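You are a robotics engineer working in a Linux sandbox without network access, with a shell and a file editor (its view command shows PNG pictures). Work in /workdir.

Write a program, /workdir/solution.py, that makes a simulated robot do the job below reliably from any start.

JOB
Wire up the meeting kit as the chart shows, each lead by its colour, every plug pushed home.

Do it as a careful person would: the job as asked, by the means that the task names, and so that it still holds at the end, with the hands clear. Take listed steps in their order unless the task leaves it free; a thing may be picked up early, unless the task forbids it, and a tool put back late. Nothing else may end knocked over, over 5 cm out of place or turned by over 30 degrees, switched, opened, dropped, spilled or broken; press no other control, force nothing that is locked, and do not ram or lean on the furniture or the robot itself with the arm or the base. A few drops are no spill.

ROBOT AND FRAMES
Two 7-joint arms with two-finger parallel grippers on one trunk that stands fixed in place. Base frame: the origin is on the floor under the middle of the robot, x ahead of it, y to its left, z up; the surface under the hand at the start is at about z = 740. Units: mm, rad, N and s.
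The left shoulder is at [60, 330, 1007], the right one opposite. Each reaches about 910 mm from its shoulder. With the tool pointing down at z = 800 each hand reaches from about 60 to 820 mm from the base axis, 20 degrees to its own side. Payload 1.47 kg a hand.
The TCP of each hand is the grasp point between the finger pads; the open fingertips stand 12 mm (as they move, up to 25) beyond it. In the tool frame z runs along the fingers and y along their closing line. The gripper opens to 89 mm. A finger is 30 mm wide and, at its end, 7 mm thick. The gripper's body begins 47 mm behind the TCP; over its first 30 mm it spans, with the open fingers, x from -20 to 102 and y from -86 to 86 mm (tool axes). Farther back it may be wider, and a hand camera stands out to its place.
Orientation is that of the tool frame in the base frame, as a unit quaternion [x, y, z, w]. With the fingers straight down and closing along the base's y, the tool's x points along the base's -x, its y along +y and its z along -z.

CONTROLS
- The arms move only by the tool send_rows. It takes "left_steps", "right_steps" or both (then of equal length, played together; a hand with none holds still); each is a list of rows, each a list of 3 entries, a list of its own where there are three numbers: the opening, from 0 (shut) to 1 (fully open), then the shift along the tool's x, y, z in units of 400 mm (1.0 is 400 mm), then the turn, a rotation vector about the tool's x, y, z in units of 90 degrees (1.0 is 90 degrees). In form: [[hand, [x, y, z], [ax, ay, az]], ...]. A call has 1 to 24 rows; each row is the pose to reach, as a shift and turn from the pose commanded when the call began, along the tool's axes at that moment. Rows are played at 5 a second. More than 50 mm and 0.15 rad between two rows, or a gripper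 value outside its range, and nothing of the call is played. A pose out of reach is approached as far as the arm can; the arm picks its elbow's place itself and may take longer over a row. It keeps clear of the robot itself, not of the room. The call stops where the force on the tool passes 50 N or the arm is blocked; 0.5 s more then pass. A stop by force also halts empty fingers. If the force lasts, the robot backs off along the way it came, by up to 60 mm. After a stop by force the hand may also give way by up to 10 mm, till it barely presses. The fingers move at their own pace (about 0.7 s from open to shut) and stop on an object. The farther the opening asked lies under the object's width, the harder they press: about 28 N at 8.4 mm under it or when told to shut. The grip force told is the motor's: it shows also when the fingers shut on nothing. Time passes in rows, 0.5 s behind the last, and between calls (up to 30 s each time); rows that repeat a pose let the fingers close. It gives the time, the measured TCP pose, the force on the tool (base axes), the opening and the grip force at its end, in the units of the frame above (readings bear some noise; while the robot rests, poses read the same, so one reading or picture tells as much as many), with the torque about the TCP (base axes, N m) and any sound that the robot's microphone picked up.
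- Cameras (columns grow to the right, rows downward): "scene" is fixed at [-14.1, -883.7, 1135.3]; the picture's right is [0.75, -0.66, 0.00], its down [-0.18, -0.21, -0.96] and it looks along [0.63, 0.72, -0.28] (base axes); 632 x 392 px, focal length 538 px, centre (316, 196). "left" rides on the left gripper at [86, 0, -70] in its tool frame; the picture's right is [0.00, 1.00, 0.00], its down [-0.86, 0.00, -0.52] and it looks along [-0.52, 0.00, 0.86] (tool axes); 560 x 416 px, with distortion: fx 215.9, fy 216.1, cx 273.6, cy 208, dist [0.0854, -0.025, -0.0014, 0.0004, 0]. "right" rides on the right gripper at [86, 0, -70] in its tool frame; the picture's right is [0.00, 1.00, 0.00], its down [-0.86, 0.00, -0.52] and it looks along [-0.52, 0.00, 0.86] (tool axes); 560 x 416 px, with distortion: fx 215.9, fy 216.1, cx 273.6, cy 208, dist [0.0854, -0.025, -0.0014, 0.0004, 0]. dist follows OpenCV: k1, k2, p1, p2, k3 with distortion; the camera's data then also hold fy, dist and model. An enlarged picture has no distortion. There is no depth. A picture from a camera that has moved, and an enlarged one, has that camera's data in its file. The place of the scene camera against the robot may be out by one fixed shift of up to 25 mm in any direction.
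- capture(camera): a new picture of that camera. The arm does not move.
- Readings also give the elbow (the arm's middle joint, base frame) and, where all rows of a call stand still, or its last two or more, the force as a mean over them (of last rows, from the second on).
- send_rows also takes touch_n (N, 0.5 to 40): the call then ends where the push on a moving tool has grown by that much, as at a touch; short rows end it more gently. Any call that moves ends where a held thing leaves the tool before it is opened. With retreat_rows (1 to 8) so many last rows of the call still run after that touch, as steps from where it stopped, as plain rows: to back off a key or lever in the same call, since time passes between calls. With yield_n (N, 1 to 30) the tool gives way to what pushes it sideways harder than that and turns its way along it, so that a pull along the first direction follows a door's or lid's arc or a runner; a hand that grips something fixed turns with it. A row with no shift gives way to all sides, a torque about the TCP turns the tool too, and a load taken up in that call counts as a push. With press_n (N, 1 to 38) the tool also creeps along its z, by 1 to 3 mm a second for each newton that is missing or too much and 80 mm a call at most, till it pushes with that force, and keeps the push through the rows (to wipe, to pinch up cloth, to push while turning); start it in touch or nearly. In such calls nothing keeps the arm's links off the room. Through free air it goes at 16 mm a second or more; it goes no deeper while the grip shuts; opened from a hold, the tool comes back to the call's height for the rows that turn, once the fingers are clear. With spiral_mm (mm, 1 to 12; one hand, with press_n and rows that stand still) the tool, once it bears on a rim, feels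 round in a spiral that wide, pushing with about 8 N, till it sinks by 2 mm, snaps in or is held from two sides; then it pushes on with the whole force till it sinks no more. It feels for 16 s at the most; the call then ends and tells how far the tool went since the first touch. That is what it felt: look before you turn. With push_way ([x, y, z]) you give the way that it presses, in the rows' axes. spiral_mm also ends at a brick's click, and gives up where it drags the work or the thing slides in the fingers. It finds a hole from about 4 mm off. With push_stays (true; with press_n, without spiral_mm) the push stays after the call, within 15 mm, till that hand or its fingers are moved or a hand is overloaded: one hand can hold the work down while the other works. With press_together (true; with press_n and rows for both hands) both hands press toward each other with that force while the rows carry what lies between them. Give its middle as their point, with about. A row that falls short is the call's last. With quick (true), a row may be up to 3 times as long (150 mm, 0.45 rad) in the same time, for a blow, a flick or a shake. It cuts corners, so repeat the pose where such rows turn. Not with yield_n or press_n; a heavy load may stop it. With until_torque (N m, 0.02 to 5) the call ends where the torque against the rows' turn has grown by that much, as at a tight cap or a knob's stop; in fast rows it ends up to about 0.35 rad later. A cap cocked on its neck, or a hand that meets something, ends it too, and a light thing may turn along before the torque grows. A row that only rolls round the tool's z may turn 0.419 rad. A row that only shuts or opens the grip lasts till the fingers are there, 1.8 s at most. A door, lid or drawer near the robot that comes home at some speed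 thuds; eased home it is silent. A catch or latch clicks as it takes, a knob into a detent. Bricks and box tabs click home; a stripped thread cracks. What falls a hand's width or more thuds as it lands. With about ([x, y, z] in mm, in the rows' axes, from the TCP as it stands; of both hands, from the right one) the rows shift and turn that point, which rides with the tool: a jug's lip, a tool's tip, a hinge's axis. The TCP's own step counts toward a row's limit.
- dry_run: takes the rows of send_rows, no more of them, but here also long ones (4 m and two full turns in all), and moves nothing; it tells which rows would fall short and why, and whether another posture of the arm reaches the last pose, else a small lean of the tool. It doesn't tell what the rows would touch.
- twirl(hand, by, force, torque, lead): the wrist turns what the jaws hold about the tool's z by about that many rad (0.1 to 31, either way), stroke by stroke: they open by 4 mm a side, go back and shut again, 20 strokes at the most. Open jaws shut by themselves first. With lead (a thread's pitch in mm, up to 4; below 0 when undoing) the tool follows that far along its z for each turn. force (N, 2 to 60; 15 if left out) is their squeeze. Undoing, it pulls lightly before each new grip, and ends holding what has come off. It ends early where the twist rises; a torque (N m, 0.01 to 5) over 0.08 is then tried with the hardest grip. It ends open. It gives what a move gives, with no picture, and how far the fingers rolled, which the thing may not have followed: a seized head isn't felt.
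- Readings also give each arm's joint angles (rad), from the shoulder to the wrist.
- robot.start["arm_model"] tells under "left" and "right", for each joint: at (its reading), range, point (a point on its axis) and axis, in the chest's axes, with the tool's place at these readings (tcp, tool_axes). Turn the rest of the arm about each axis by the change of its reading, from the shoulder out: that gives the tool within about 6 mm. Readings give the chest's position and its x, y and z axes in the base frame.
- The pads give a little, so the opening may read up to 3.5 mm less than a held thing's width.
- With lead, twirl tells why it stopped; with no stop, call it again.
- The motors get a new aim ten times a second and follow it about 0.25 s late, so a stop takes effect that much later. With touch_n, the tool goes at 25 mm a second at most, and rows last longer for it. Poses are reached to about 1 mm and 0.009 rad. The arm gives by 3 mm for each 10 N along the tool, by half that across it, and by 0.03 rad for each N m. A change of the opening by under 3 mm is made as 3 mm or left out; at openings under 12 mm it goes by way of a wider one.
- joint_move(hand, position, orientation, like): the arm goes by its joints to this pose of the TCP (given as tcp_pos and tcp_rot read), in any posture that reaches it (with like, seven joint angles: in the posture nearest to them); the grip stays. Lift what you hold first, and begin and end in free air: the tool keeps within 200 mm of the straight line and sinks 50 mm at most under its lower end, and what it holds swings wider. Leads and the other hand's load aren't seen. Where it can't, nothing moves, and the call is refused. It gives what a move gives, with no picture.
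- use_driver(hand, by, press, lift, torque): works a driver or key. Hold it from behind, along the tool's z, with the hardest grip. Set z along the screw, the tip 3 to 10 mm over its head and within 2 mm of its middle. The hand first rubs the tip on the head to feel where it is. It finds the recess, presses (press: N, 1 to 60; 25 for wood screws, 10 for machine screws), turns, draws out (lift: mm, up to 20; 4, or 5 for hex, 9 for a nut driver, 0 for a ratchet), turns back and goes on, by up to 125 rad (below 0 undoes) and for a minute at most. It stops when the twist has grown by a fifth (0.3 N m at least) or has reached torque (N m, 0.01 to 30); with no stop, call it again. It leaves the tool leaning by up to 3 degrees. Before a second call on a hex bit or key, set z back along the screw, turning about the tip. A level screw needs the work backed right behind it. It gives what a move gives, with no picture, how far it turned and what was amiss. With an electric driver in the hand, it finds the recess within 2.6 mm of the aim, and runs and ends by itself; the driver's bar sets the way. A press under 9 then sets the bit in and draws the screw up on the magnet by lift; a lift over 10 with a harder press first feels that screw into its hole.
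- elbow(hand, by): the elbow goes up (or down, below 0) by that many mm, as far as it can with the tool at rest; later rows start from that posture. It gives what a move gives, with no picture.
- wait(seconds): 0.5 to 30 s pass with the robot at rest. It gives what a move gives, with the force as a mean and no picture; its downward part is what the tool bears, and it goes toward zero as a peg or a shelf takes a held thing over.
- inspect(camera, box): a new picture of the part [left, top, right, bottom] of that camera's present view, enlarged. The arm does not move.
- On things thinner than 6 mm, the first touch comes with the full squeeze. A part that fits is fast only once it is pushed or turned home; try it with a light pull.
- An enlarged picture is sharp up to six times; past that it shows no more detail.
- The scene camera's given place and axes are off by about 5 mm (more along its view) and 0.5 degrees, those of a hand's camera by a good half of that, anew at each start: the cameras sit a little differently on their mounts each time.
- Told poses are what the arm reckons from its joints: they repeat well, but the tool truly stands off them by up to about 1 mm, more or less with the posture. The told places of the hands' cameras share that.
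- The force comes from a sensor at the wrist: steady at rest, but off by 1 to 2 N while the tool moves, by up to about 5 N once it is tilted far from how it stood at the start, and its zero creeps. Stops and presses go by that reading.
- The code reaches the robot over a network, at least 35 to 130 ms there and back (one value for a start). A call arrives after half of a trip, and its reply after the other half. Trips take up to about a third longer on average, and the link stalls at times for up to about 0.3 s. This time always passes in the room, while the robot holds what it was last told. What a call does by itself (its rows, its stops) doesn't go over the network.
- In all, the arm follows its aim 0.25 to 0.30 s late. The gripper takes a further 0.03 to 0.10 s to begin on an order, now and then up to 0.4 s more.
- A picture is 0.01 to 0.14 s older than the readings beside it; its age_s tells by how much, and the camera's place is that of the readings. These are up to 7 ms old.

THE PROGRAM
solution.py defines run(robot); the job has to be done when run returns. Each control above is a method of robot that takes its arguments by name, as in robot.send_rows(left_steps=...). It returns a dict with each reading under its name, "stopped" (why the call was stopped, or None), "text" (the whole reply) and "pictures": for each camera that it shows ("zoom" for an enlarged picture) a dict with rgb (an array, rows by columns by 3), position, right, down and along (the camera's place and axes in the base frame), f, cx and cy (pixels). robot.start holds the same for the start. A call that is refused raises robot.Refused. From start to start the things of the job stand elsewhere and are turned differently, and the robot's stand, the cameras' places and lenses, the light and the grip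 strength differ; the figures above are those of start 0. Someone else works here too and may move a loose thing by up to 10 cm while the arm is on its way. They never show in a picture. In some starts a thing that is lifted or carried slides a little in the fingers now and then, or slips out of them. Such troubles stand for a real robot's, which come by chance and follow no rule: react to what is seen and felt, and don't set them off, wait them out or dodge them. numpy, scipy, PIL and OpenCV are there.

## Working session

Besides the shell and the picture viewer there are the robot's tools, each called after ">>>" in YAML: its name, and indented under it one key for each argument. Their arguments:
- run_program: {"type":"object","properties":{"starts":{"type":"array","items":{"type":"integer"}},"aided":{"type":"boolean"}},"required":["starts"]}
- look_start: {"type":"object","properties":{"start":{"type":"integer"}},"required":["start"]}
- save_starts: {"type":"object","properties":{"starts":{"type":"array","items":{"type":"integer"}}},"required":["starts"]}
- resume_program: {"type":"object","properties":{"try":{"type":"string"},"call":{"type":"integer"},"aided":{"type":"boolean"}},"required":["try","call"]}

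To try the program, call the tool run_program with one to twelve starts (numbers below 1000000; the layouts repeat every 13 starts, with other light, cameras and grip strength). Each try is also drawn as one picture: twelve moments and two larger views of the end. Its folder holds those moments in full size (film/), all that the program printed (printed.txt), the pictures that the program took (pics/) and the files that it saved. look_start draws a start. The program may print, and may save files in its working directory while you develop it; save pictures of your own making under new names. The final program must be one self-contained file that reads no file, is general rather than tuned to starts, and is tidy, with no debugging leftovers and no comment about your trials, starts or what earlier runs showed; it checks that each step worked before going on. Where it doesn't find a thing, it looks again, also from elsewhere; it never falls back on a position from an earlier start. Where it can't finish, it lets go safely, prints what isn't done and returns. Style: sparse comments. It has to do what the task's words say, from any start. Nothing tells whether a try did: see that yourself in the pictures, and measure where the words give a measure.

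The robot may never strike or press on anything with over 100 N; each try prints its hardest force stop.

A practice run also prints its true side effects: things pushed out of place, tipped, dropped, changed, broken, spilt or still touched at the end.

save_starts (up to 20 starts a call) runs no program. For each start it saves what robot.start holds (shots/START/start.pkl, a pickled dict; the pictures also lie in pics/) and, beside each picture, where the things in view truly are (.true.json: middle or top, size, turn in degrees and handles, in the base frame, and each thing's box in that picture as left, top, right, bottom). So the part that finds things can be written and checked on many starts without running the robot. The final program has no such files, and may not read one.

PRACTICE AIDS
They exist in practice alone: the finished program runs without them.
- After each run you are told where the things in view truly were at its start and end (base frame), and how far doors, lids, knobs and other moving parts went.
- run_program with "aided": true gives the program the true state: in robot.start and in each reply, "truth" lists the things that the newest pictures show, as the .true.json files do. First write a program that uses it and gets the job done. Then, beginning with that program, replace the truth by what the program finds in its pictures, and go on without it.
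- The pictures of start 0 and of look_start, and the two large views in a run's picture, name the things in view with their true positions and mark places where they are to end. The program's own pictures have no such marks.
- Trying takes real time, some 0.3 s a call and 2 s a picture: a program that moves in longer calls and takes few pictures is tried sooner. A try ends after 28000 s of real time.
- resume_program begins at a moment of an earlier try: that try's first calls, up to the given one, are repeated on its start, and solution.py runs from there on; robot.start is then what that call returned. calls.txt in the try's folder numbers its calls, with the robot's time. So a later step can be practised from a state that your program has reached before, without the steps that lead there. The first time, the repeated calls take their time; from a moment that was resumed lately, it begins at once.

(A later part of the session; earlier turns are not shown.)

View /workdir/tmp/m1.png

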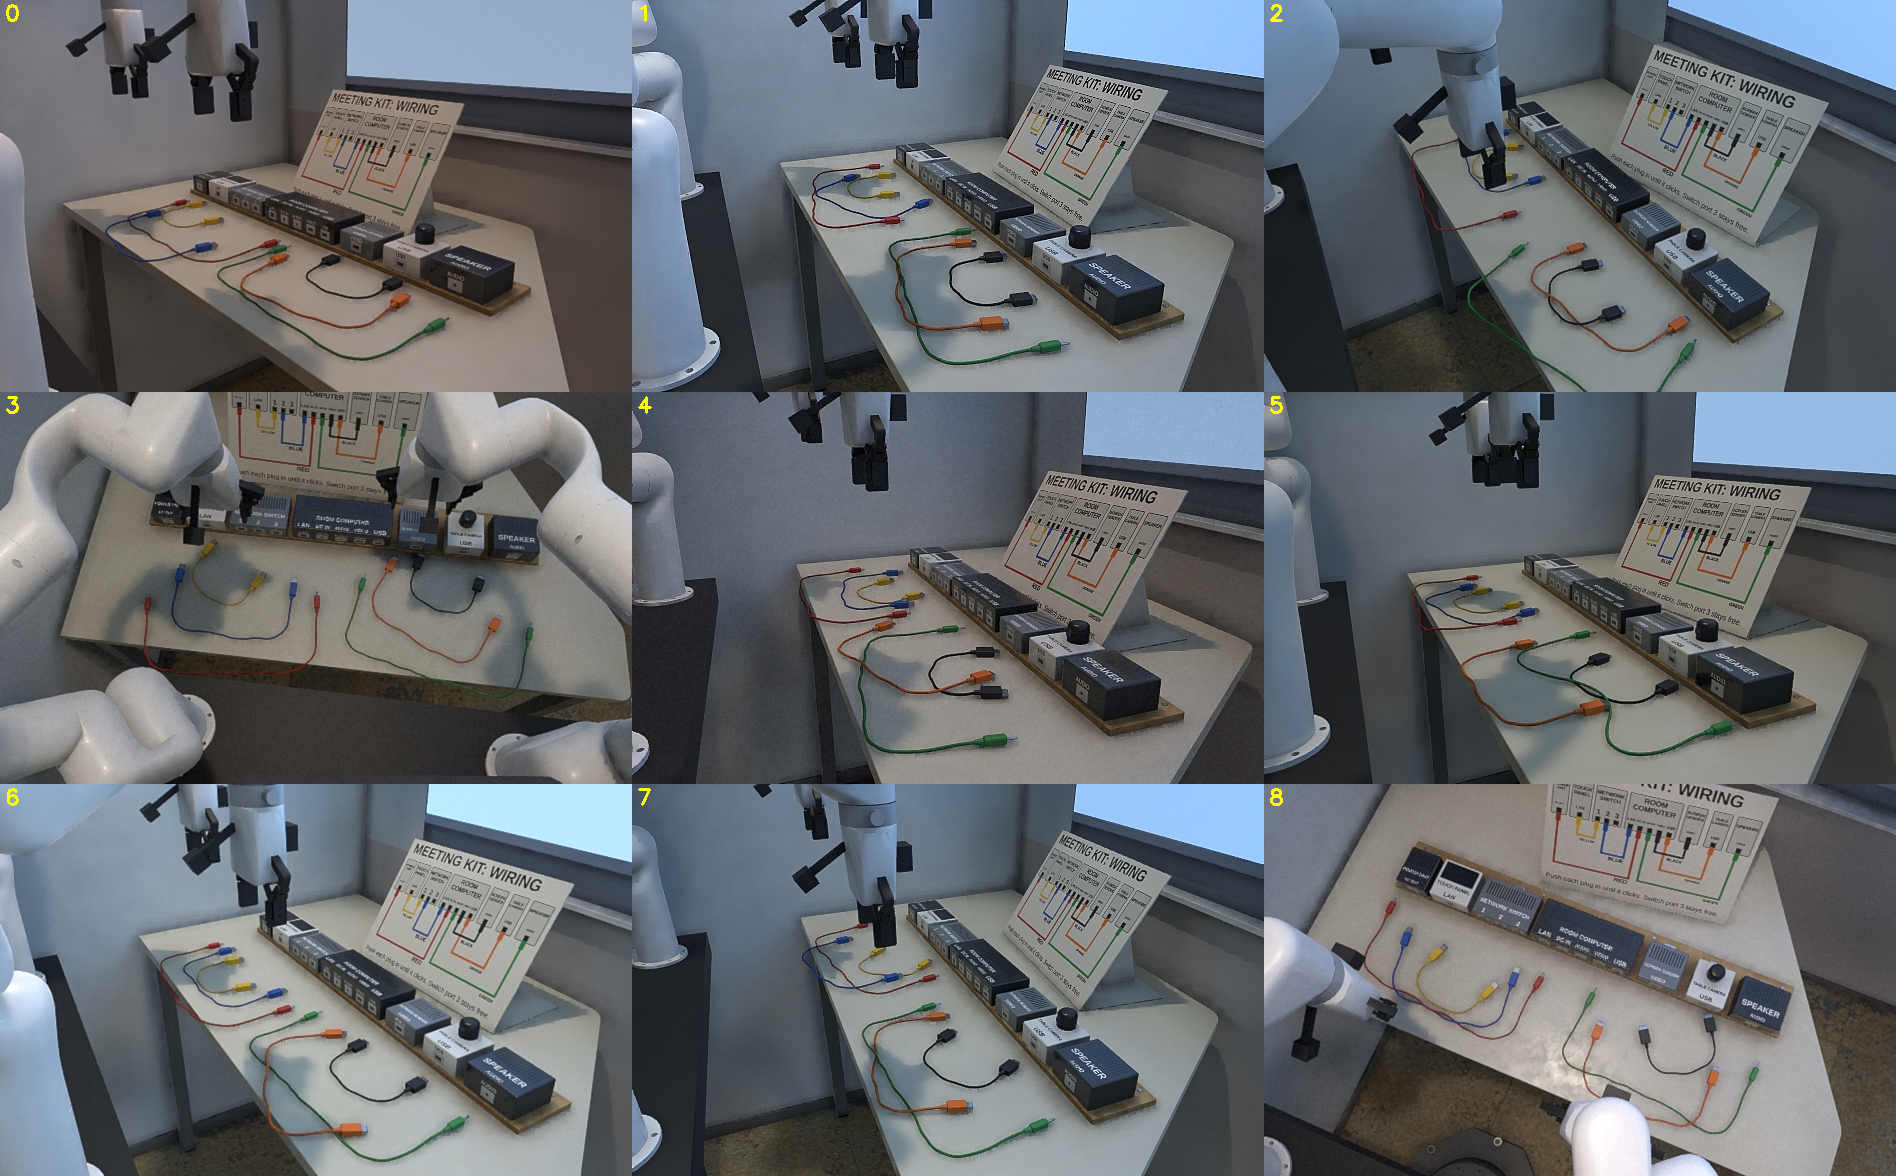

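View /workdir/tmp/m2.png

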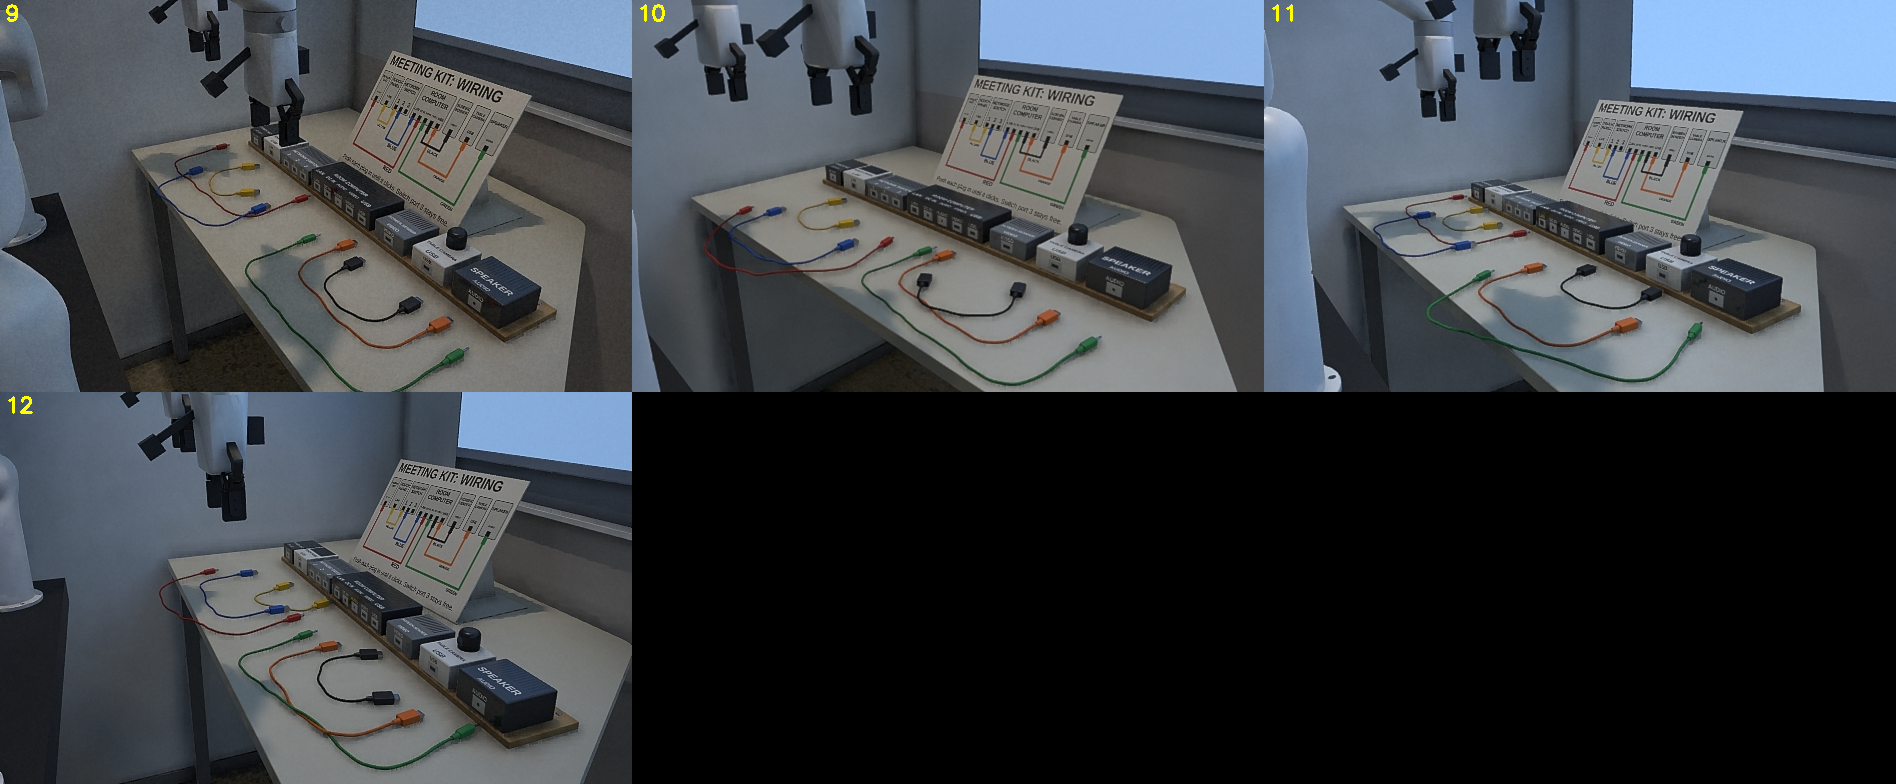

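```bash
cd /workdir; cat > tmp/tr.py <<'E'
import json,glob
for s in range(13):
    seen={}
    for f in sorted(glob.glob(f'shots/{s}/pics/*.true.json')):
        for t in json.load(open(f))['things']:
            seen[(t['name'],tuple(t['centre']))]=t
    print('start',s)
    for k,t in sorted(seen.items()):
        if 'lead' not in t['name']: print('   ',t['name'],t['centre'],t.get('size'),t.get('yaw'),t.get('tilt'),t.get('foot_top_z'))
E
python3 tmp/tr.py
cat > tmp/mont2.py <<'E'
import pickle,cv2,numpy as np
ims=[]
for s in [0,1,2,3,7,8]:
    d=pickle.load(open(f'shots/{s}/start.pkl','rb'))
    for c in ('left','right'):
        im=d['pictures'][c]['rgb'][::-1,::-1].copy()
        cv2.putText(im,str(s),(5,20),0,0.7,(255,255,0),2)
        ims.append(im)
cv2.imwrite('tmp/m1.png',np.vstack([np.hstack(ims[i*4:i*4+4]) for i in range(3)])[:,:,::-1])
E
python3 tmp/mont2.py
```

```text
start 0
    blue plug [470.0, -30.0, 747.0] [15.0, 14.0, 53.0] -93.0 88 [740.0, 755.0]
    blue plug [490.0, 229.0, 748.0] [15.0, 14.0, 53.0] -90.0 89 [741.0, 756.0]
    green plug [566.0, -502.0, 746.0] [12.0, 12.0, 54.0] -91.0 90 [740.0, 752.0]
    green plug [574.0, -132.0, 746.0] [12.0, 12.0, 54.0] -91.0 90 [740.0, 752.0]
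    orange plug [542.0, -169.0, 746.0] [17.0, 12.0, 49.0] -81.0 90 [740.0, 752.0]
    orange plug [581.0, -421.0, 746.0] [17.0, 12.0, 49.0] -81.0 90 [740.0, 752.0]
    red plug [577.0, -97.0, 746.0] [13.0, 13.0, 50.0] -90.0 90 [740.0, 753.0]
    red plug [579.0, 273.0, 746.0] [13.0, 13.0, 50.0] -90.0 90 [740.0, 753.0]
    yellow plug [562.0, 98.0, 747.0] [15.0, 14.0, 53.0] -105.0 90 [740.0, 754.0]
    yellow plug [598.0, 233.0, 747.0] [15.0, 14.0, 53.0] -105.0 90 [740.0, 754.0]
start 1
    blue plug [453.0, 255.0, 747.0] [15.0, 14.0, 53.0] -68.0 90 [740.0, 754.0]
    blue plug [547.0, 18.0, 747.0] [15.0, 14.0, 53.0] -68.0 90 [740.0, 754.0]
    green plug [506.0, -513.0, 746.0] [12.0, 12.0, 54.0] -100.0 90 [740.0, 752.0]
    green plug [564.0, -148.0, 746.0] [12.0, 12.0, 54.0] -98.0 90 [740.0, 752.0]
    orange plug [461.0, -436.0, 746.0] [17.0, 12.0, 49.0] -106.0 90 [740.0, 752.0]
    orange plug [539.0, -193.0, 746.0] [17.0, 12.0, 49.0] -106.0 90 [740.0, 752.0]
    red plug [457.0, -41.0, 746.0] [13.0, 13.0, 50.0] -102.0 90 [740.0, 753.0]
    red plug [535.0, 321.0, 746.0] [13.0, 13.0, 50.0] -102.0 90 [740.0, 753.0]
    yellow plug [497.0, 103.0, 747.0] [15.0, 14.0, 53.0] -106.0 90 [740.0, 754.0]
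    yellow plug [536.0, 237.0, 747.0] [15.0, 14.0, 53.0] -106.0 90 [740.0, 754.0]
start 2
    blue plug [633.0, 86.0, 747.0] [15.0, 14.0, 53.0] -94.0 90 [740.0, 754.0]
    blue plug [662.0, 335.0, 747.0] [15.0, 14.0, 53.0] -94.0 90 [740.0, 754.0]
    green plug [498.0, -112.0, 746.0] [12.0, 12.0, 54.0] -70.0 90 [740.0, 752.0]
    green plug [626.0, -460.0, 746.0] [12.0, 12.0, 54.0] -70.0 90 [740.0, 752.0]
    orange plug [593.0, -166.0, 746.0] [17.0, 12.0, 49.0] -94.0 90 [740.0, 752.0]
    orange plug [644.0, -413.0, 746.0] [17.0, 12.0, 49.0] -87.0 90 [740.0, 752.0]
    red plug [528.0, -4.0, 748.0] [13.0, 13.0, 50.0] -97.0 90 [740.0, 755.0]
    red plug [562.0, 363.0, 746.0] [13.0, 13.0, 50.0] -92.0 90 [740.0, 753.0]
    yellow plug [582.0, 135.0, 747.0] [15.0, 14.0, 53.0] -118.0 90 [740.0, 754.0]
    yellow plug [653.0, 252.0, 747.0] [15.0, 14.0, 53.0] -120.0 90 [740.0, 754.0]
start 3
    blue plug [377.0, 152.0, 747.0] [15.0, 14.0, 53.0] -91.0 90 [740.0, 754.0]
    blue plug [382.0, 407.0, 747.0] [15.0, 14.0, 53.0] -91.0 90 [740.0, 754.0]
    green plug [335.0, -360.0, 746.0] [12.0, 12.0, 54.0] -101.0 90 [740.0, 752.0]
    green plug [408.0, 2.0, 746.0] [12.0, 12.0, 54.0] -101.0 90 [740.0, 752.0]
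    orange plug [346.0, -287.0, 746.0] [17.0, 12.0, 49.0] -116.0 90 [740.0, 752.0]
    orange plug [459.0, -58.0, 746.0] [17.0, 12.0, 49.0] -116.0 90 [740.0, 752.0]
    red plug [305.0, 461.0, 748.0] [13.0, 13.0, 50.0] -82.0 90 [740.0, 756.0]
    red plug [353.0, 97.0, 747.0] [13.0, 13.0, 50.0] -84.0 90 [740.0, 753.0]
    yellow plug [385.0, 233.0, 747.0] [15.0, 14.0, 53.0] -118.0 90 [740.0, 754.0]
    yellow plug [452.0, 356.0, 747.0] [15.0, 14.0, 53.0] -118.0 90 [740.0, 754.0]
start 4
    blue plug [541.0, 77.0, 747.0] [15.0, 14.0, 53.0] -100.0 90 [740.0, 754.0]
    blue plug [587.0, 328.0, 747.0] [15.0, 14.0, 53.0] -100.0 90 [740.0, 754.0]
    green plug [512.0, -450.0, 746.0] [12.0, 12.0, 54.0] -100.0 90 [740.0, 752.0]
    green plug [590.0, -88.0, 746.0] [12.0, 12.0, 54.0] -98.0 90 [740.0, 752.0]
    orange plug [476.0, -30.0, 746.0] [17.0, 12.0, 49.0] -68.0 90 [740.0, 752.0]
    orange plug [561.0, -290.0, 746.0] [17.0, 12.0, 49.0] -77.0 88 [740.0, 753.0]
    red plug [502.0, 391.0, 746.0] [13.0, 13.0, 50.0] -87.0 90 [740.0, 753.0]
    red plug [520.0, 21.0, 746.0] [13.0, 13.0, 50.0] -88.0 90 [740.0, 753.0]
    yellow plug [547.0, 259.0, 747.0] [15.0, 14.0, 53.0] -77.0 90 [740.0, 754.0]
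    yellow plug [580.0, 123.0, 747.0] [15.0, 14.0, 53.0] -77.0 90 [740.0, 754.0]
start 5
    blue plug [427.0, 253.0, 747.0] [15.0, 14.0, 53.0] -74.0 90 [740.0, 754.0]
    blue plug [496.0, 7.0, 747.0] [15.0, 14.0, 53.0] -74.0 90 [740.0, 754.0]
    green plug [547.0, -155.0, 746.0] [12.0, 12.0, 54.0] -87.0 90 [740.0, 752.0]
    green plug [567.0, -525.0, 746.0] [12.0, 12.0, 54.0] -87.0 90 [740.0, 752.0]
    orange plug [432.0, -157.0, 746.0] [17.0, 12.0, 49.0] -88.0 90 [740.0, 752.0]
    orange plug [441.0, -412.0, 746.0] [17.0, 12.0, 49.0] -88.0 90 [740.0, 752.0]
    red plug [445.0, -31.0, 746.0] [13.0, 13.0, 50.0] -94.0 90 [740.0, 753.0]
    red plug [460.0, 339.0, 746.0] [13.0, 13.0, 50.0] -91.0 90 [740.0, 753.0]
    yellow plug [450.0, 204.0, 747.0] [15.0, 14.0, 53.0] -76.0 90 [740.0, 754.0]
    yellow plug [483.0, 68.0, 747.0] [15.0, 14.0, 53.0] -76.0 90 [740.0, 754.0]
start 6
    blue plug [523.0, 262.0, 747.0] [15.0, 14.0, 53.0] -88.0 90 [740.0, 754.0]
    blue plug [533.0, 7.0, 747.0] [15.0, 14.0, 53.0] -88.0 90 [740.0, 754.0]
    green plug [554.0, -108.0, 746.0] [12.0, 12.0, 54.0] -83.0 90 [740.0, 752.0]
    green plug [586.0, -477.0, 746.0] [12.0, 12.0, 54.0] -85.0 90 [740.0, 752.0]
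    orange plug [445.0, -411.0, 746.0] [17.0, 12.0, 49.0] -116.0 88 [740.0, 753.0]
    orange plug [556.0, -185.0, 746.0] [17.0, 12.0, 49.0] -116.0 90 [740.0, 752.0]
    red plug [511.0, 308.0, 746.0] [13.0, 13.0, 50.0] -89.0 90 [740.0, 753.0]
    red plug [517.0, -62.0, 746.0] [13.0, 13.0, 50.0] -89.0 90 [740.0, 753.0]
    yellow plug [487.0, 66.0, 747.0] [15.0, 14.0, 53.0] -103.0 90 [740.0, 754.0]
    yellow plug [517.0, 202.0, 747.0] [15.0, 14.0, 53.0] -103.0 90 [740.0, 754.0]
start 7
    blue plug [496.0, 254.0, 748.0] [15.0, 14.0, 53.0] -79.0 88 [739.0, 756.0]
    blue plug [555.0, 5.0, 747.0] [15.0, 14.0, 53.0] -81.0 89 [740.0, 755.0]
    green plug [590.0, -143.0, 746.0] [12.0, 12.0, 54.0] -82.0 90 [740.0, 752.0]
    green plug [626.0, -511.0, 746.0] [12.0, 12.0, 54.0] -85.0 90 [740.0, 752.0]
    orange plug [529.0, -431.0, 747.0] [17.0, 12.0, 49.0] -105.0 88 [740.0, 753.0]
    orange plug [592.0, -184.0, 746.0] [17.0, 12.0, 49.0] -104.0 90 [740.0, 752.0]
    red plug [566.0, 336.0, 746.0] [13.0, 13.0, 50.0] -80.0 90 [740.0, 753.0]
    red plug [632.0, -28.0, 746.0] [13.0, 13.0, 50.0] -80.0 90 [740.0, 753.0]
    yellow plug [561.0, 153.0, 747.0] [15.0, 14.0, 53.0] -54.0 90 [740.0, 754.0]
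    yellow plug [643.0, 39.0, 747.0] [15.0, 14.0, 53.0] -54.0 90 [740.0, 754.0]
start 8
    blue plug [598.0, 277.0, 747.0] [15.0, 14.0, 53.0] -82.0 90 [740.0, 754.0]
    blue plug [605.0, 25.0, 747.0] [15.0, 14.0, 53.0] -86.0 90 [740.0, 754.0]
    green plug [611.0, -513.0, 746.0] [12.0, 12.0, 54.0] -95.0 90 [740.0, 752.0]
    green plug [628.0, -143.0, 746.0] [12.0, 12.0, 54.0] -97.0 90 [740.0, 752.0]
    orange plug [567.0, -183.0, 746.0] [17.0, 12.0, 49.0] -89.0 90 [740.0, 752.0]
    orange plug [570.0, -437.0, 746.0] [17.0, 12.0, 49.0] -90.0 90 [740.0, 752.0]
    red plug [617.0, -27.0, 746.0] [13.0, 13.0, 50.0] -98.0 90 [740.0, 753.0]
    red plug [649.0, 341.0, 746.0] [13.0, 13.0, 50.0] -90.0 90 [740.0, 753.0]
    yellow plug [558.0, 63.0, 747.0] [15.0, 14.0, 53.0] -113.0 90 [740.0, 754.0]
    yellow plug [592.0, 200.0, 747.0] [15.0, 14.0, 53.0] -113.0 90 [740.0, 754.0]
start 9
    blue plug [466.0, 402.0, 747.0] [15.0, 14.0, 53.0] -79.0 89 [740.0, 754.0]
    blue plug [513.0, 152.0, 747.0] [15.0, 14.0, 53.0] -79.0 89 [740.0, 754.0]
    green plug [546.0, -1.0, 746.0] [12.0, 12.0, 54.0] -87.0 90 [740.0, 752.0]
    green plug [566.0, -371.0, 746.0] [12.0, 12.0, 54.0] -87.0 90 [740.0, 752.0]
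    orange plug [590.0, -312.0, 746.0] [17.0, 12.0, 49.0] -90.0 90 [740.0, 752.0]
    orange plug [592.0, -57.0, 746.0] [17.0, 12.0, 49.0] -90.0 90 [740.0, 752.0]
    red plug [576.0, 515.0, 746.0] [13.0, 13.0, 50.0] -84.0 90 [740.0, 753.0]
    red plug [612.0, 146.0, 746.0] [13.0, 13.0, 50.0] -84.0 90 [740.0, 753.0]
    yellow plug [524.0, 232.0, 747.0] [15.0, 14.0, 53.0] -116.0 90 [740.0, 754.0]
    yellow plug [585.0, 359.0, 747.0] [15.0, 14.0, 53.0] -116.0 90 [740.0, 754.0]
start 10
    blue plug [509.0, 242.0, 747.0] [15.0, 14.0, 53.0] -87.0 90 [740.0, 754.0]
    blue plug [523.0, -13.0, 747.0] [15.0, 14.0, 53.0] -86.0 90 [740.0, 754.0]
    green plug [581.0, -504.0, 746.0] [12.0, 12.0, 54.0] -95.0 90 [740.0, 752.0]
    green plug [615.0, -135.0, 746.0] [12.0, 12.0, 54.0] -95.0 90 [740.0, 752.0]
    orange plug [593.0, -426.0, 746.0] [17.0, 12.0, 49.0] -94.0 90 [740.0, 752.0]
    orange plug [625.0, -174.0, 746.0] [17.0, 12.0, 49.0] -98.0 90 [740.0, 752.0]
    red plug [466.0, 295.0, 746.0] [13.0, 13.0, 50.0] -70.0 90 [740.0, 753.0]
    red plug [586.0, -55.0, 746.0] [13.0, 13.0, 50.0] -72.0 90 [740.0, 753.0]
    yellow plug [583.0, 73.0, 747.0] [15.0, 14.0, 53.0] -113.0 90 [740.0, 754.0]
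    yellow plug [639.0, 202.0, 747.0] [15.0, 14.0, 53.0] -113.0 90 [740.0, 754.0]
start 11
    blue plug [428.0, 11.0, 747.0] [15.0, 14.0, 53.0] -94.0 90 [740.0, 754.0]
    blue plug [446.0, 265.0, 747.0] [15.0, 14.0, 53.0] -94.0 90 [740.0, 754.0]
    green plug [394.0, -148.0, 746.0] [12.0, 12.0, 54.0] -67.0 90 [740.0, 752.0]
    green plug [538.0, -489.0, 746.0] [12.0, 12.0, 54.0] -67.0 90 [740.0, 752.0]
    orange plug [471.0, -424.0, 746.0] [17.0, 12.0, 49.0] -92.0 90 [740.0, 752.0]
    orange plug [479.0, -169.0, 746.0] [17.0, 12.0, 49.0] -92.0 90 [740.0, 752.0]
    red plug [557.0, 15.0, 746.0] [13.0, 13.0, 50.0] -94.0 90 [740.0, 753.0]
    red plug [583.0, 384.0, 746.0] [13.0, 13.0, 50.0] -94.0 90 [740.0, 753.0]
    yellow plug [534.0, 99.0, 747.0] [15.0, 14.0, 53.0] -103.0 90 [740.0, 754.0]
    yellow plug [567.0, 235.0, 747.0] [15.0, 14.0, 53.0] -103.0 90 [740.0, 754.0]
start 12
    blue plug [572.0, 55.0, 747.0] [15.0, 14.0, 53.0] -91.0 90 [740.0, 754.0]
    blue plug [579.0, 310.0, 747.0] [15.0, 14.0, 53.0] -92.0 90 [740.0, 754.0]
    green plug [584.0, -78.0, 746.0] [12.0, 12.0, 54.0] -74.0 90 [740.0, 752.0]
    green plug [669.0, -438.0, 746.0] [12.0, 12.0, 54.0] -77.0 90 [740.0, 752.0]
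    orange plug [601.0, -140.0, 746.0] [17.0, 12.0, 49.0] -89.0 90 [740.0, 752.0]
    orange plug [614.0, -383.0, 746.0] [17.0, 12.0, 49.0] -85.0 90 [740.0, 752.0]
    red plug [495.0, 360.0, 746.0] [13.0, 13.0, 50.0] -76.0 90 [740.0, 753.0]
    red plug [589.0, 2.0, 746.0] [13.0, 13.0, 50.0] -75.0 90 [740.0, 753.0]
    yellow plug [630.0, 185.0, 747.0] [15.0, 14.0, 53.0] -74.0 90 [740.0, 754.0]
    yellow plug [670.0, 51.0, 747.0] [15.0, 14.0, 53.0] -74.0 90 [740.0, 754.0]
```

View /workdir/tmp/m1.png

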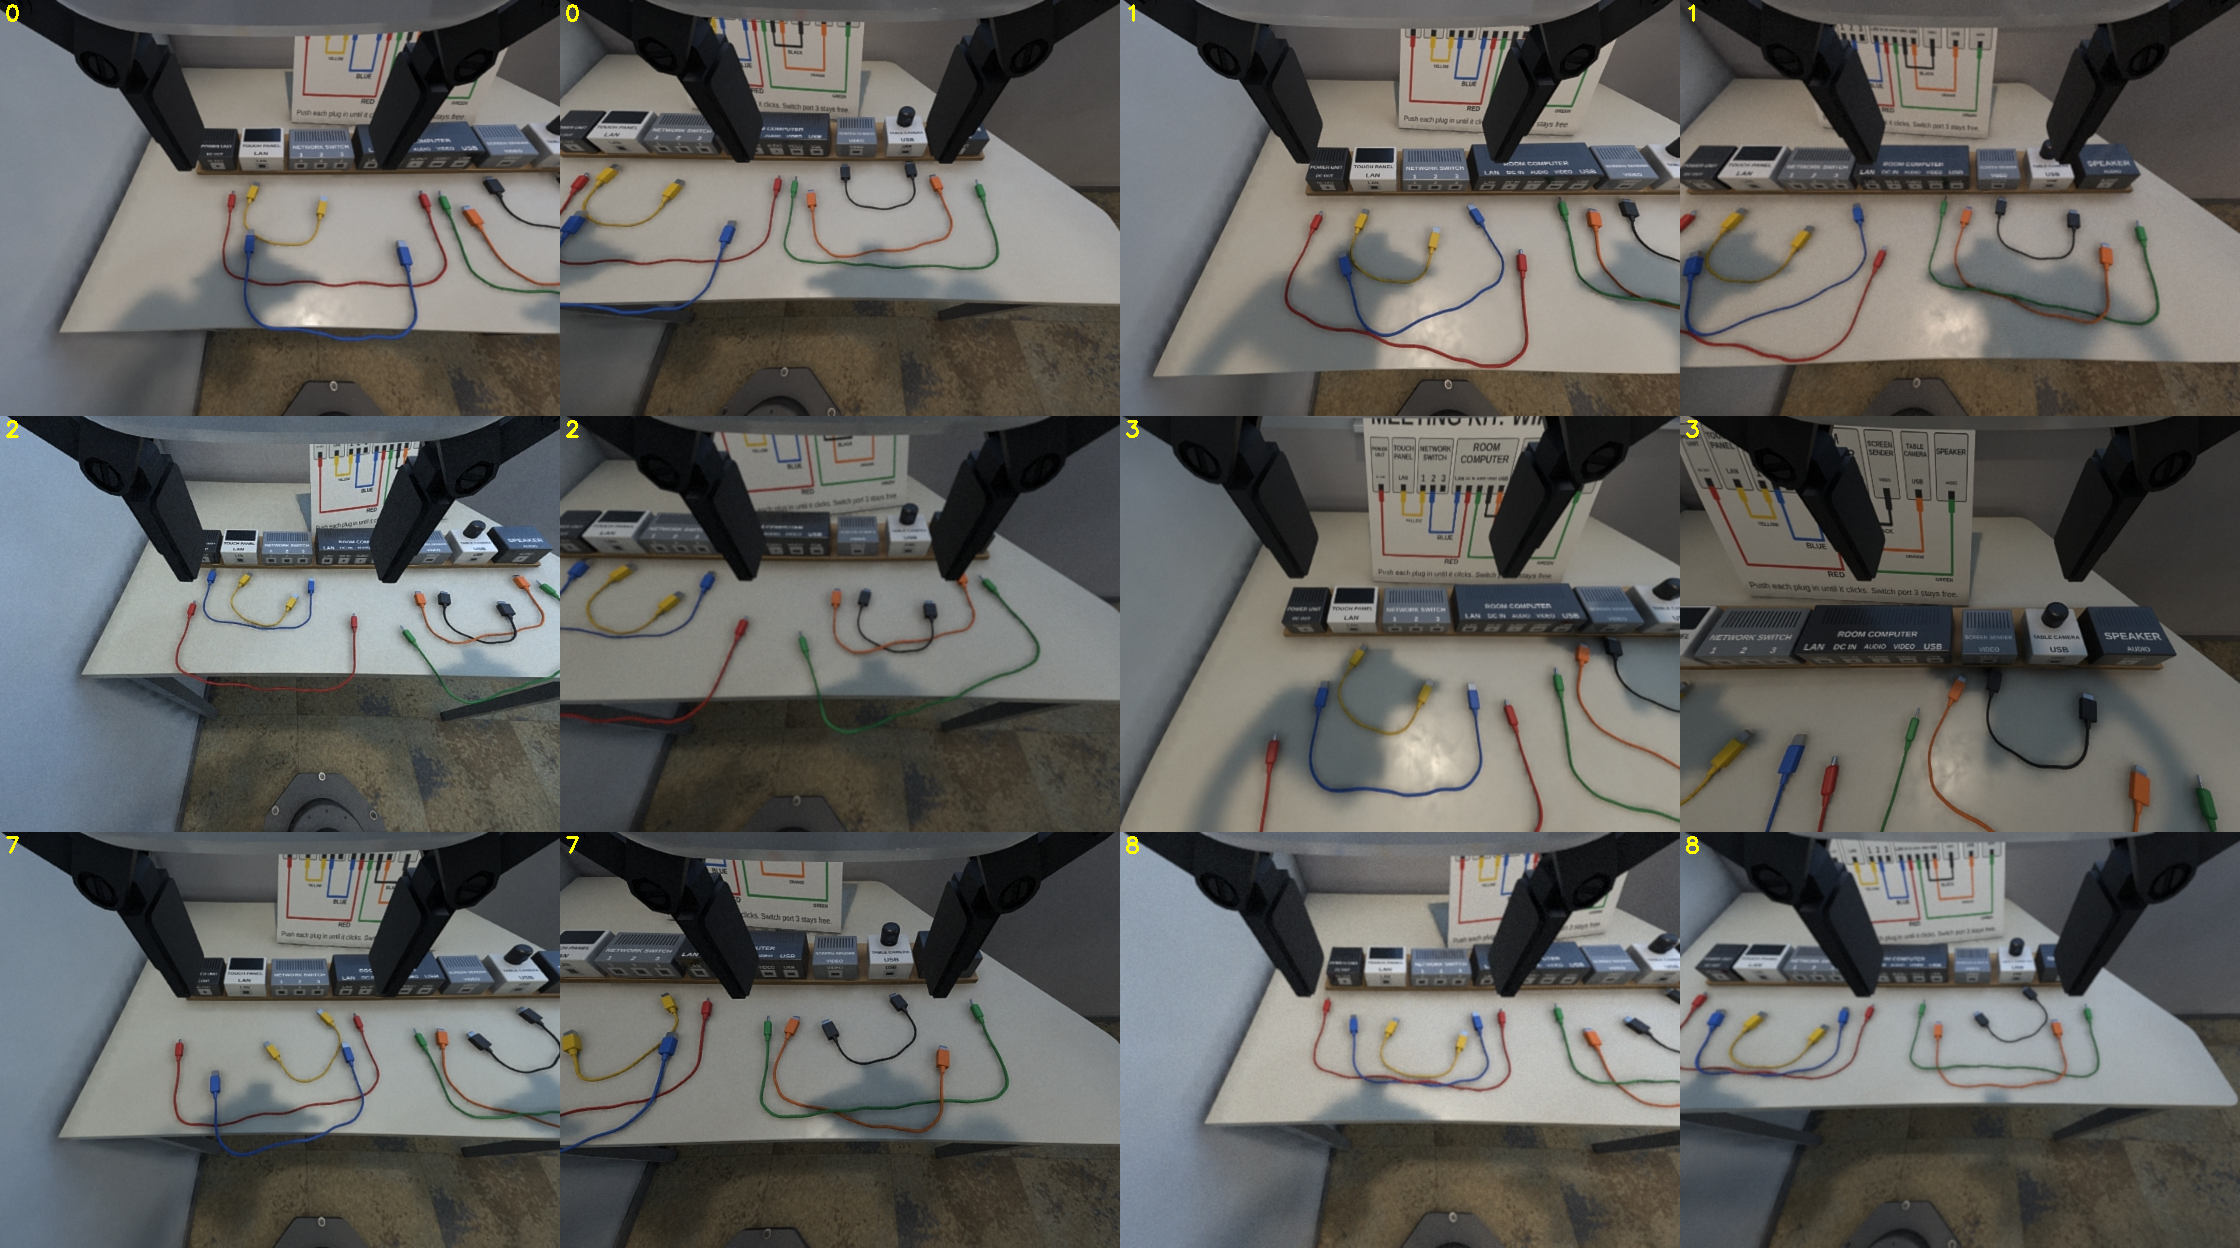

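```bash
cd /workdir; cat > base.py <<'E'
import numpy as np, cv2, pickle, time
from scipy.spatial.transform import Rotation as Rot

def down(yaw=0.0, pitch=0.0):
    # pitch>0: fingers lean forward (toward +x)
    return (Rot.from_euler('z', yaw) * Rot.from_euler('y', -pitch)).as_matrix() @ np.diag([-1.0, 1, -1])

class Dev:
    def __init__(s, robot):
        s.r = robot; s.last = robot.start
        s.cmd = {h: (np.array(s.last[h+'_tcp_pos']), Rot.from_quat(s.last[h+'_tcp_rot']).as_matrix()) for h in ('left','right')}
        s.open = {h: s.last[h+'_opening']/89 for h in s.cmd}
        s.log = []
    def pose(s,h):
        return np.array(s.last[h+'_tcp_pos']), Rot.from_quat(s.last[h+'_tcp_rot']).as_matrix()
    def go(s, h, p, R=None, op=None, step=40, hold=1, **kw):
        p0,R0 = s.cmd[h]
        p = np.array(p,float); R = R0 if R is None else R
        if op is not None: s.open[h]=op
        d = R0.T@(p-p0); w = Rot.from_matrix(R0.T@R).as_rotvec()
        n = int(max(1,np.ceil(np.linalg.norm(d)/step),np.ceil(np.linalg.norm(w)/0.13)))
        assert n+hold<=24
        rows=[[float(s.open[h]), (d*min(1,i/n)/400).tolist(), (w*min(1,i/n)/(np.pi/2)).tolist()] for i in range(1,n+1+hold)]
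        t=time.time()
        s.last = s.r.send_rows(**{h+'_steps':rows}, **kw)
        s.cmd[h]=(p,R)
        if s.last['stopped']: s.cmd[h]=s.pose(h)
        print('go',h,p.round(1),'->',s.last[h+'_tcp_pos'],s.last[h+'_wrist_force'],s.last[h+'_opening'],s.last['stopped'],list(s.last.get('pictures',{})),round(time.time()-t,1))
        return s.last
    def keep(s,name,res):
        s.log.append((name,{k:({c:dict(p) for c,p in v.items()} if k=='pictures' else v) for k,v in res.items()}))
        pickle.dump(s.log,open('log.pkl','wb'))
E
cat base.py > solution.py; cat >> solution.py <<'E'

def run(robot):
    d=Dev(robot)
    r=robot.inspect(camera='scene',box=[290,80,470,240]); print(r['text']); d.keep('chart',r)
    print({k:v for k,v in r['pictures']['zoom'].items() if k!='rgb'}, r['pictures']['zoom']['rgb'].shape)
    for h,ys in (('left',(280,160,40)),('right',(-80,-200,-320,-440))):
        for y in ys:
            r=d.go(h,[580,y,810],down(0,np.radians(25)))
            if y==280: print(r['text'])
            r=robot.capture(camera=h); d.keep(f'{h}{y}',r)
            r=robot.inspect(camera=h,box=[180,140,370,280]); d.keep(f'{h}{y}z',r)
        d.go(h,[420,250 if h=='left' else -250,1000],down())
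    print({k:v for k,v in r['pictures']['zoom'].items() if k!='rgb'}, r['pictures']['zoom']['rgb'].shape)
    r=d.go('left',[560,0,950],down(0,np.radians(45)))
    r=robot.capture(camera='left'); d.keep('c',r)
    r=robot.inspect(camera='left',box=[150,110,400,300]); d.keep('cz',r)
E
```

```text
(no output)
```

>>> run_program:
  starts: [0]
  aided: true

```text
start 0: the program ran to its end; ended at 21 s after 27 calls; force stops 0; side effects: none; picture: runs/002_start0/film.png
truly, at the start (base frame, mm): red lead middle [456.0, 88.0, 742.0]; red plug middle [579.0, 273.0, 746.0], turned -90.0 degrees; red plug middle [577.0, -97.0, 746.0], turned -90.0 degrees; blue lead middle [383.0, 104.0, 741.0]; blue plug middle [490.0, 229.0, 748.0], turned -90.0 degrees; blue plug middle [470.0, -30.0, 747.0], turned -93.0 degrees; yellow lead middle [515.0, 183.0, 742.0]; yellow plug middle [598.0, 233.0, 747.0], turned -105.0 degrees; yellow plug middle [562.0, 98.0, 747.0], turned -105.0 degrees; green lead middle [446.0, -314.0, 742.0]; green plug middle [574.0, -132.0, 746.0], turned -91.0 degrees; green plug middle [566.0, -502.0, 746.0], turned -91.0 degrees; orange lead middle [467.0, -309.0, 742.0]; orange plug middle [542.0, -169.0, 746.0], turned -81.0 degrees; orange plug middle [581.0, -421.0, 746.0], turned -81.0 degrees; black lead middle [547.0, -308.0, 742.0]
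truly, at the end (base frame, mm): red lead middle [456.0, 88.0, 742.0]; red plug middle [579.0, 273.0, 746.0], turned -90.0 degrees; red plug middle [577.0, -97.0, 746.0], turned -90.0 degrees; blue lead middle [383.0, 104.0, 741.0]; blue plug middle [490.0, 229.0, 748.0], turned -90.0 degrees; blue plug middle [470.0, -30.0, 747.0], turned -93.0 degrees; yellow lead middle [515.0, 183.0, 742.0]; yellow plug middle [598.0, 233.0, 747.0], turned -105.0 degrees; yellow plug middle [562.0, 98.0, 747.0], turned -105.0 degrees; green lead middle [446.0, -314.0, 742.0]; green plug middle [574.0, -132.0, 746.0], turned -91.0 degrees; green plug middle [566.0, -502.0, 746.0], turned -91.0 degrees; orange lead middle [467.0, -309.0, 742.0]; orange plug middle [542.0, -169.0, 746.0], turned -81.0 degrees; orange plug middle [581.0, -421.0, 746.0], turned -81.0 degrees; black lead middle [547.0, -308.0, 742.0]
2.45 times; it has an f, cx and cy of its own
{'position': array([ -14.1, -883.7, 1135.3]), 'right': array([ 0.7545, -0.6563,  0.    ]), 'down': array([-0.1849, -0.2126, -0.9595]), 'along': array([ 0.6297,  0.724 , -0.2817]), 'f': 1319.3, 'cx': 159.2, 'cy': 284.2, 'age_s': 0.105} (392, 632, 3)
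go left [580. 280. 810.] -> [579.4, 281.1, 810.2] [1.0, 0.9, -1.4] 88.8 None [] 3.0
time: 2.5
left_tcp_pos: [579.4, 281.1, 810.2]
left_tcp_rot: [0.0, 0.977, 0.0, 0.215]
left_wrist_force: [1.0, 0.9, -1.4]
left_wrist_torque: [-0.12, 0.04, -0.06]
left_opening: 88.8
left_grip_force: 0.1
left_joint angles: [0.344, 0.278, -0.225, 2.412, 0.08, 0.03, -3.081]
left_elbow: [185.9, 297.1, 1274.9]
right_tcp_pos: [398.7, -234.9, 1034.8]
right_tcp_rot: [0.0, 1.0, 0.0, 0.001]
right_wrist_force: [0.1, 0.1, -0.1]
right_wrist_torque: [-0.02, 0.01, -0.01]
right_opening: 88.8
right_grip_force: 0.0
right_joint angles: [1.33, -0.688, -0.792, 2.238, -0.475, 1.443, -2.41]
right_elbow: [59.1, -492.2, 1257.0]
left joints allow a turn about the tool's z of: [0.873, -6.283]
chest position: [-0.0, 0.0, 1006.9]
chest axes: [[1.0, 0.0, 0.0], [0.0, 1.0, 0.0], [0.0, 0.0, 1.0]]
go left [580. 160. 810.] -> [580.2, 159.8, 810.0] [1.0, 0.6, -1.4] 88.8 None [] 2.3
go left [580.  40. 810.] -> [579.2, 40.1, 809.7] [1.0, 0.8, -1.4] 88.8 None [] 2.2
go left [ 420.  250. 1000.] -> [441.1, 221.2, 973.5] [0.2, -0.1, -0.4] 88.8 stopped in row 10 (left hand): the arm was blocked (forearm on something outside); the commanded pose is now the measured one [] 4.2
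go right [580. -80. 810.] -> [579.6, -80.4, 809.8] [0.6, 0.5, 0.1] 88.8 None [] 4.0
go right [ 580. -200.  810.] -> [578.9, -200.0, 809.2] [0.8, 0.4, 0.3] 88.8 None [] 1.9
go right [ 580. -320.  810.] -> [579.7, -319.9, 809.8] [0.8, 0.4, -0.2] 88.8 None [] 2.8
go right [ 580. -440.  810.] -> [579.9, -440.0, 809.7] [0.7, -0.2, 0.0] 88.8 None [] 2.9
go right [ 420. -250. 1000.] -> [419.6, -249.5, 999.2] [-0.2, 0.0, 0.0] 88.8 None [] 3.6
{'position': array([ 471. , -439.2,  836.3]), 'right': array([ 0.0032,  1.    , -0.0036]), 'down': array([0.5573, 0.0012, 0.8304]), 'along': array([ 0.8304, -0.0046, -0.5573]), 'f': 644.2, 'cx': 276.0, 'cy': 200.6, 'age_s': 0.107} (414, 560, 3)
go left [560.   0. 950.] -> [559.8, -0.3, 950.7] [1.3, 1.3, -2.6] 88.8 None [] 4.4
```

```bash
cd /workdir; ls runs/002_start0 runs/002_start0/*/; cat runs/002_start0/calls.txt | cut -c1-200
```

```text
runs/002_start0:
calls.txt
film
film.png
log.pkl
pics
printed.txt
solution.py

runs/002_start0/film/:
00_0s.png
01_0s.png
02_6s.png
03_6s.png
04_6s.png
05_11s.png
06_11s.png
07_18s.png
08_18s.png
09_18s.png
10_21s.png
11_21s.png

runs/002_start0/pics/:
000_left.json
000_left.png
000_right.json
000_right.png
000_scene.json
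000_scene.png
001_zoom.json
001_zoom.png
003_left.json
003_left.png
004_zoom.json
004_zoom.png
006_left.json
006_left.png
007_zoom.json
007_zoom.png
010_left.json
010_left.png
011_zoom.json
011_zoom.png
015_right.json
015_right.png
016_zoom.json
016_zoom.png
018_right.json
018_right.png
019_zoom.json
019_zoom.png
021_right.json
021_right.png
022_zoom.json
022_zoom.png
024_right.json
024_right.png
025_zoom.json
025_zoom.png
029_left.json
029_left.png
030_zoom.json
030_zoom.png
1 0.1 s inspect
2 2.5 s send_rows
3 2.6 s capture
4 2.6 s inspect
5 4.0 s send_rows
6 4.1 s capture
7 4.2 s inspect
8 5.6 s send_rows
9 5.7 s capture
10 5.7 s inspect
11 8.2 s send_rows
12 10.8 s send_rows
13 10.9 s capture
14 10.9 s inspect
15 12.3 s send_rows
16 12.4 s capture
17 12.5 s inspect
18 13.9 s send_rows
19 14.0 s capture
20 14.0 s inspect
21 15.6 s send_rows
22 15.7 s capture
23 15.7 s inspect
24 18.2 s send_rows
25 20.4 s send_rows
26 20.4 s capture
27 20.5 s inspect
```

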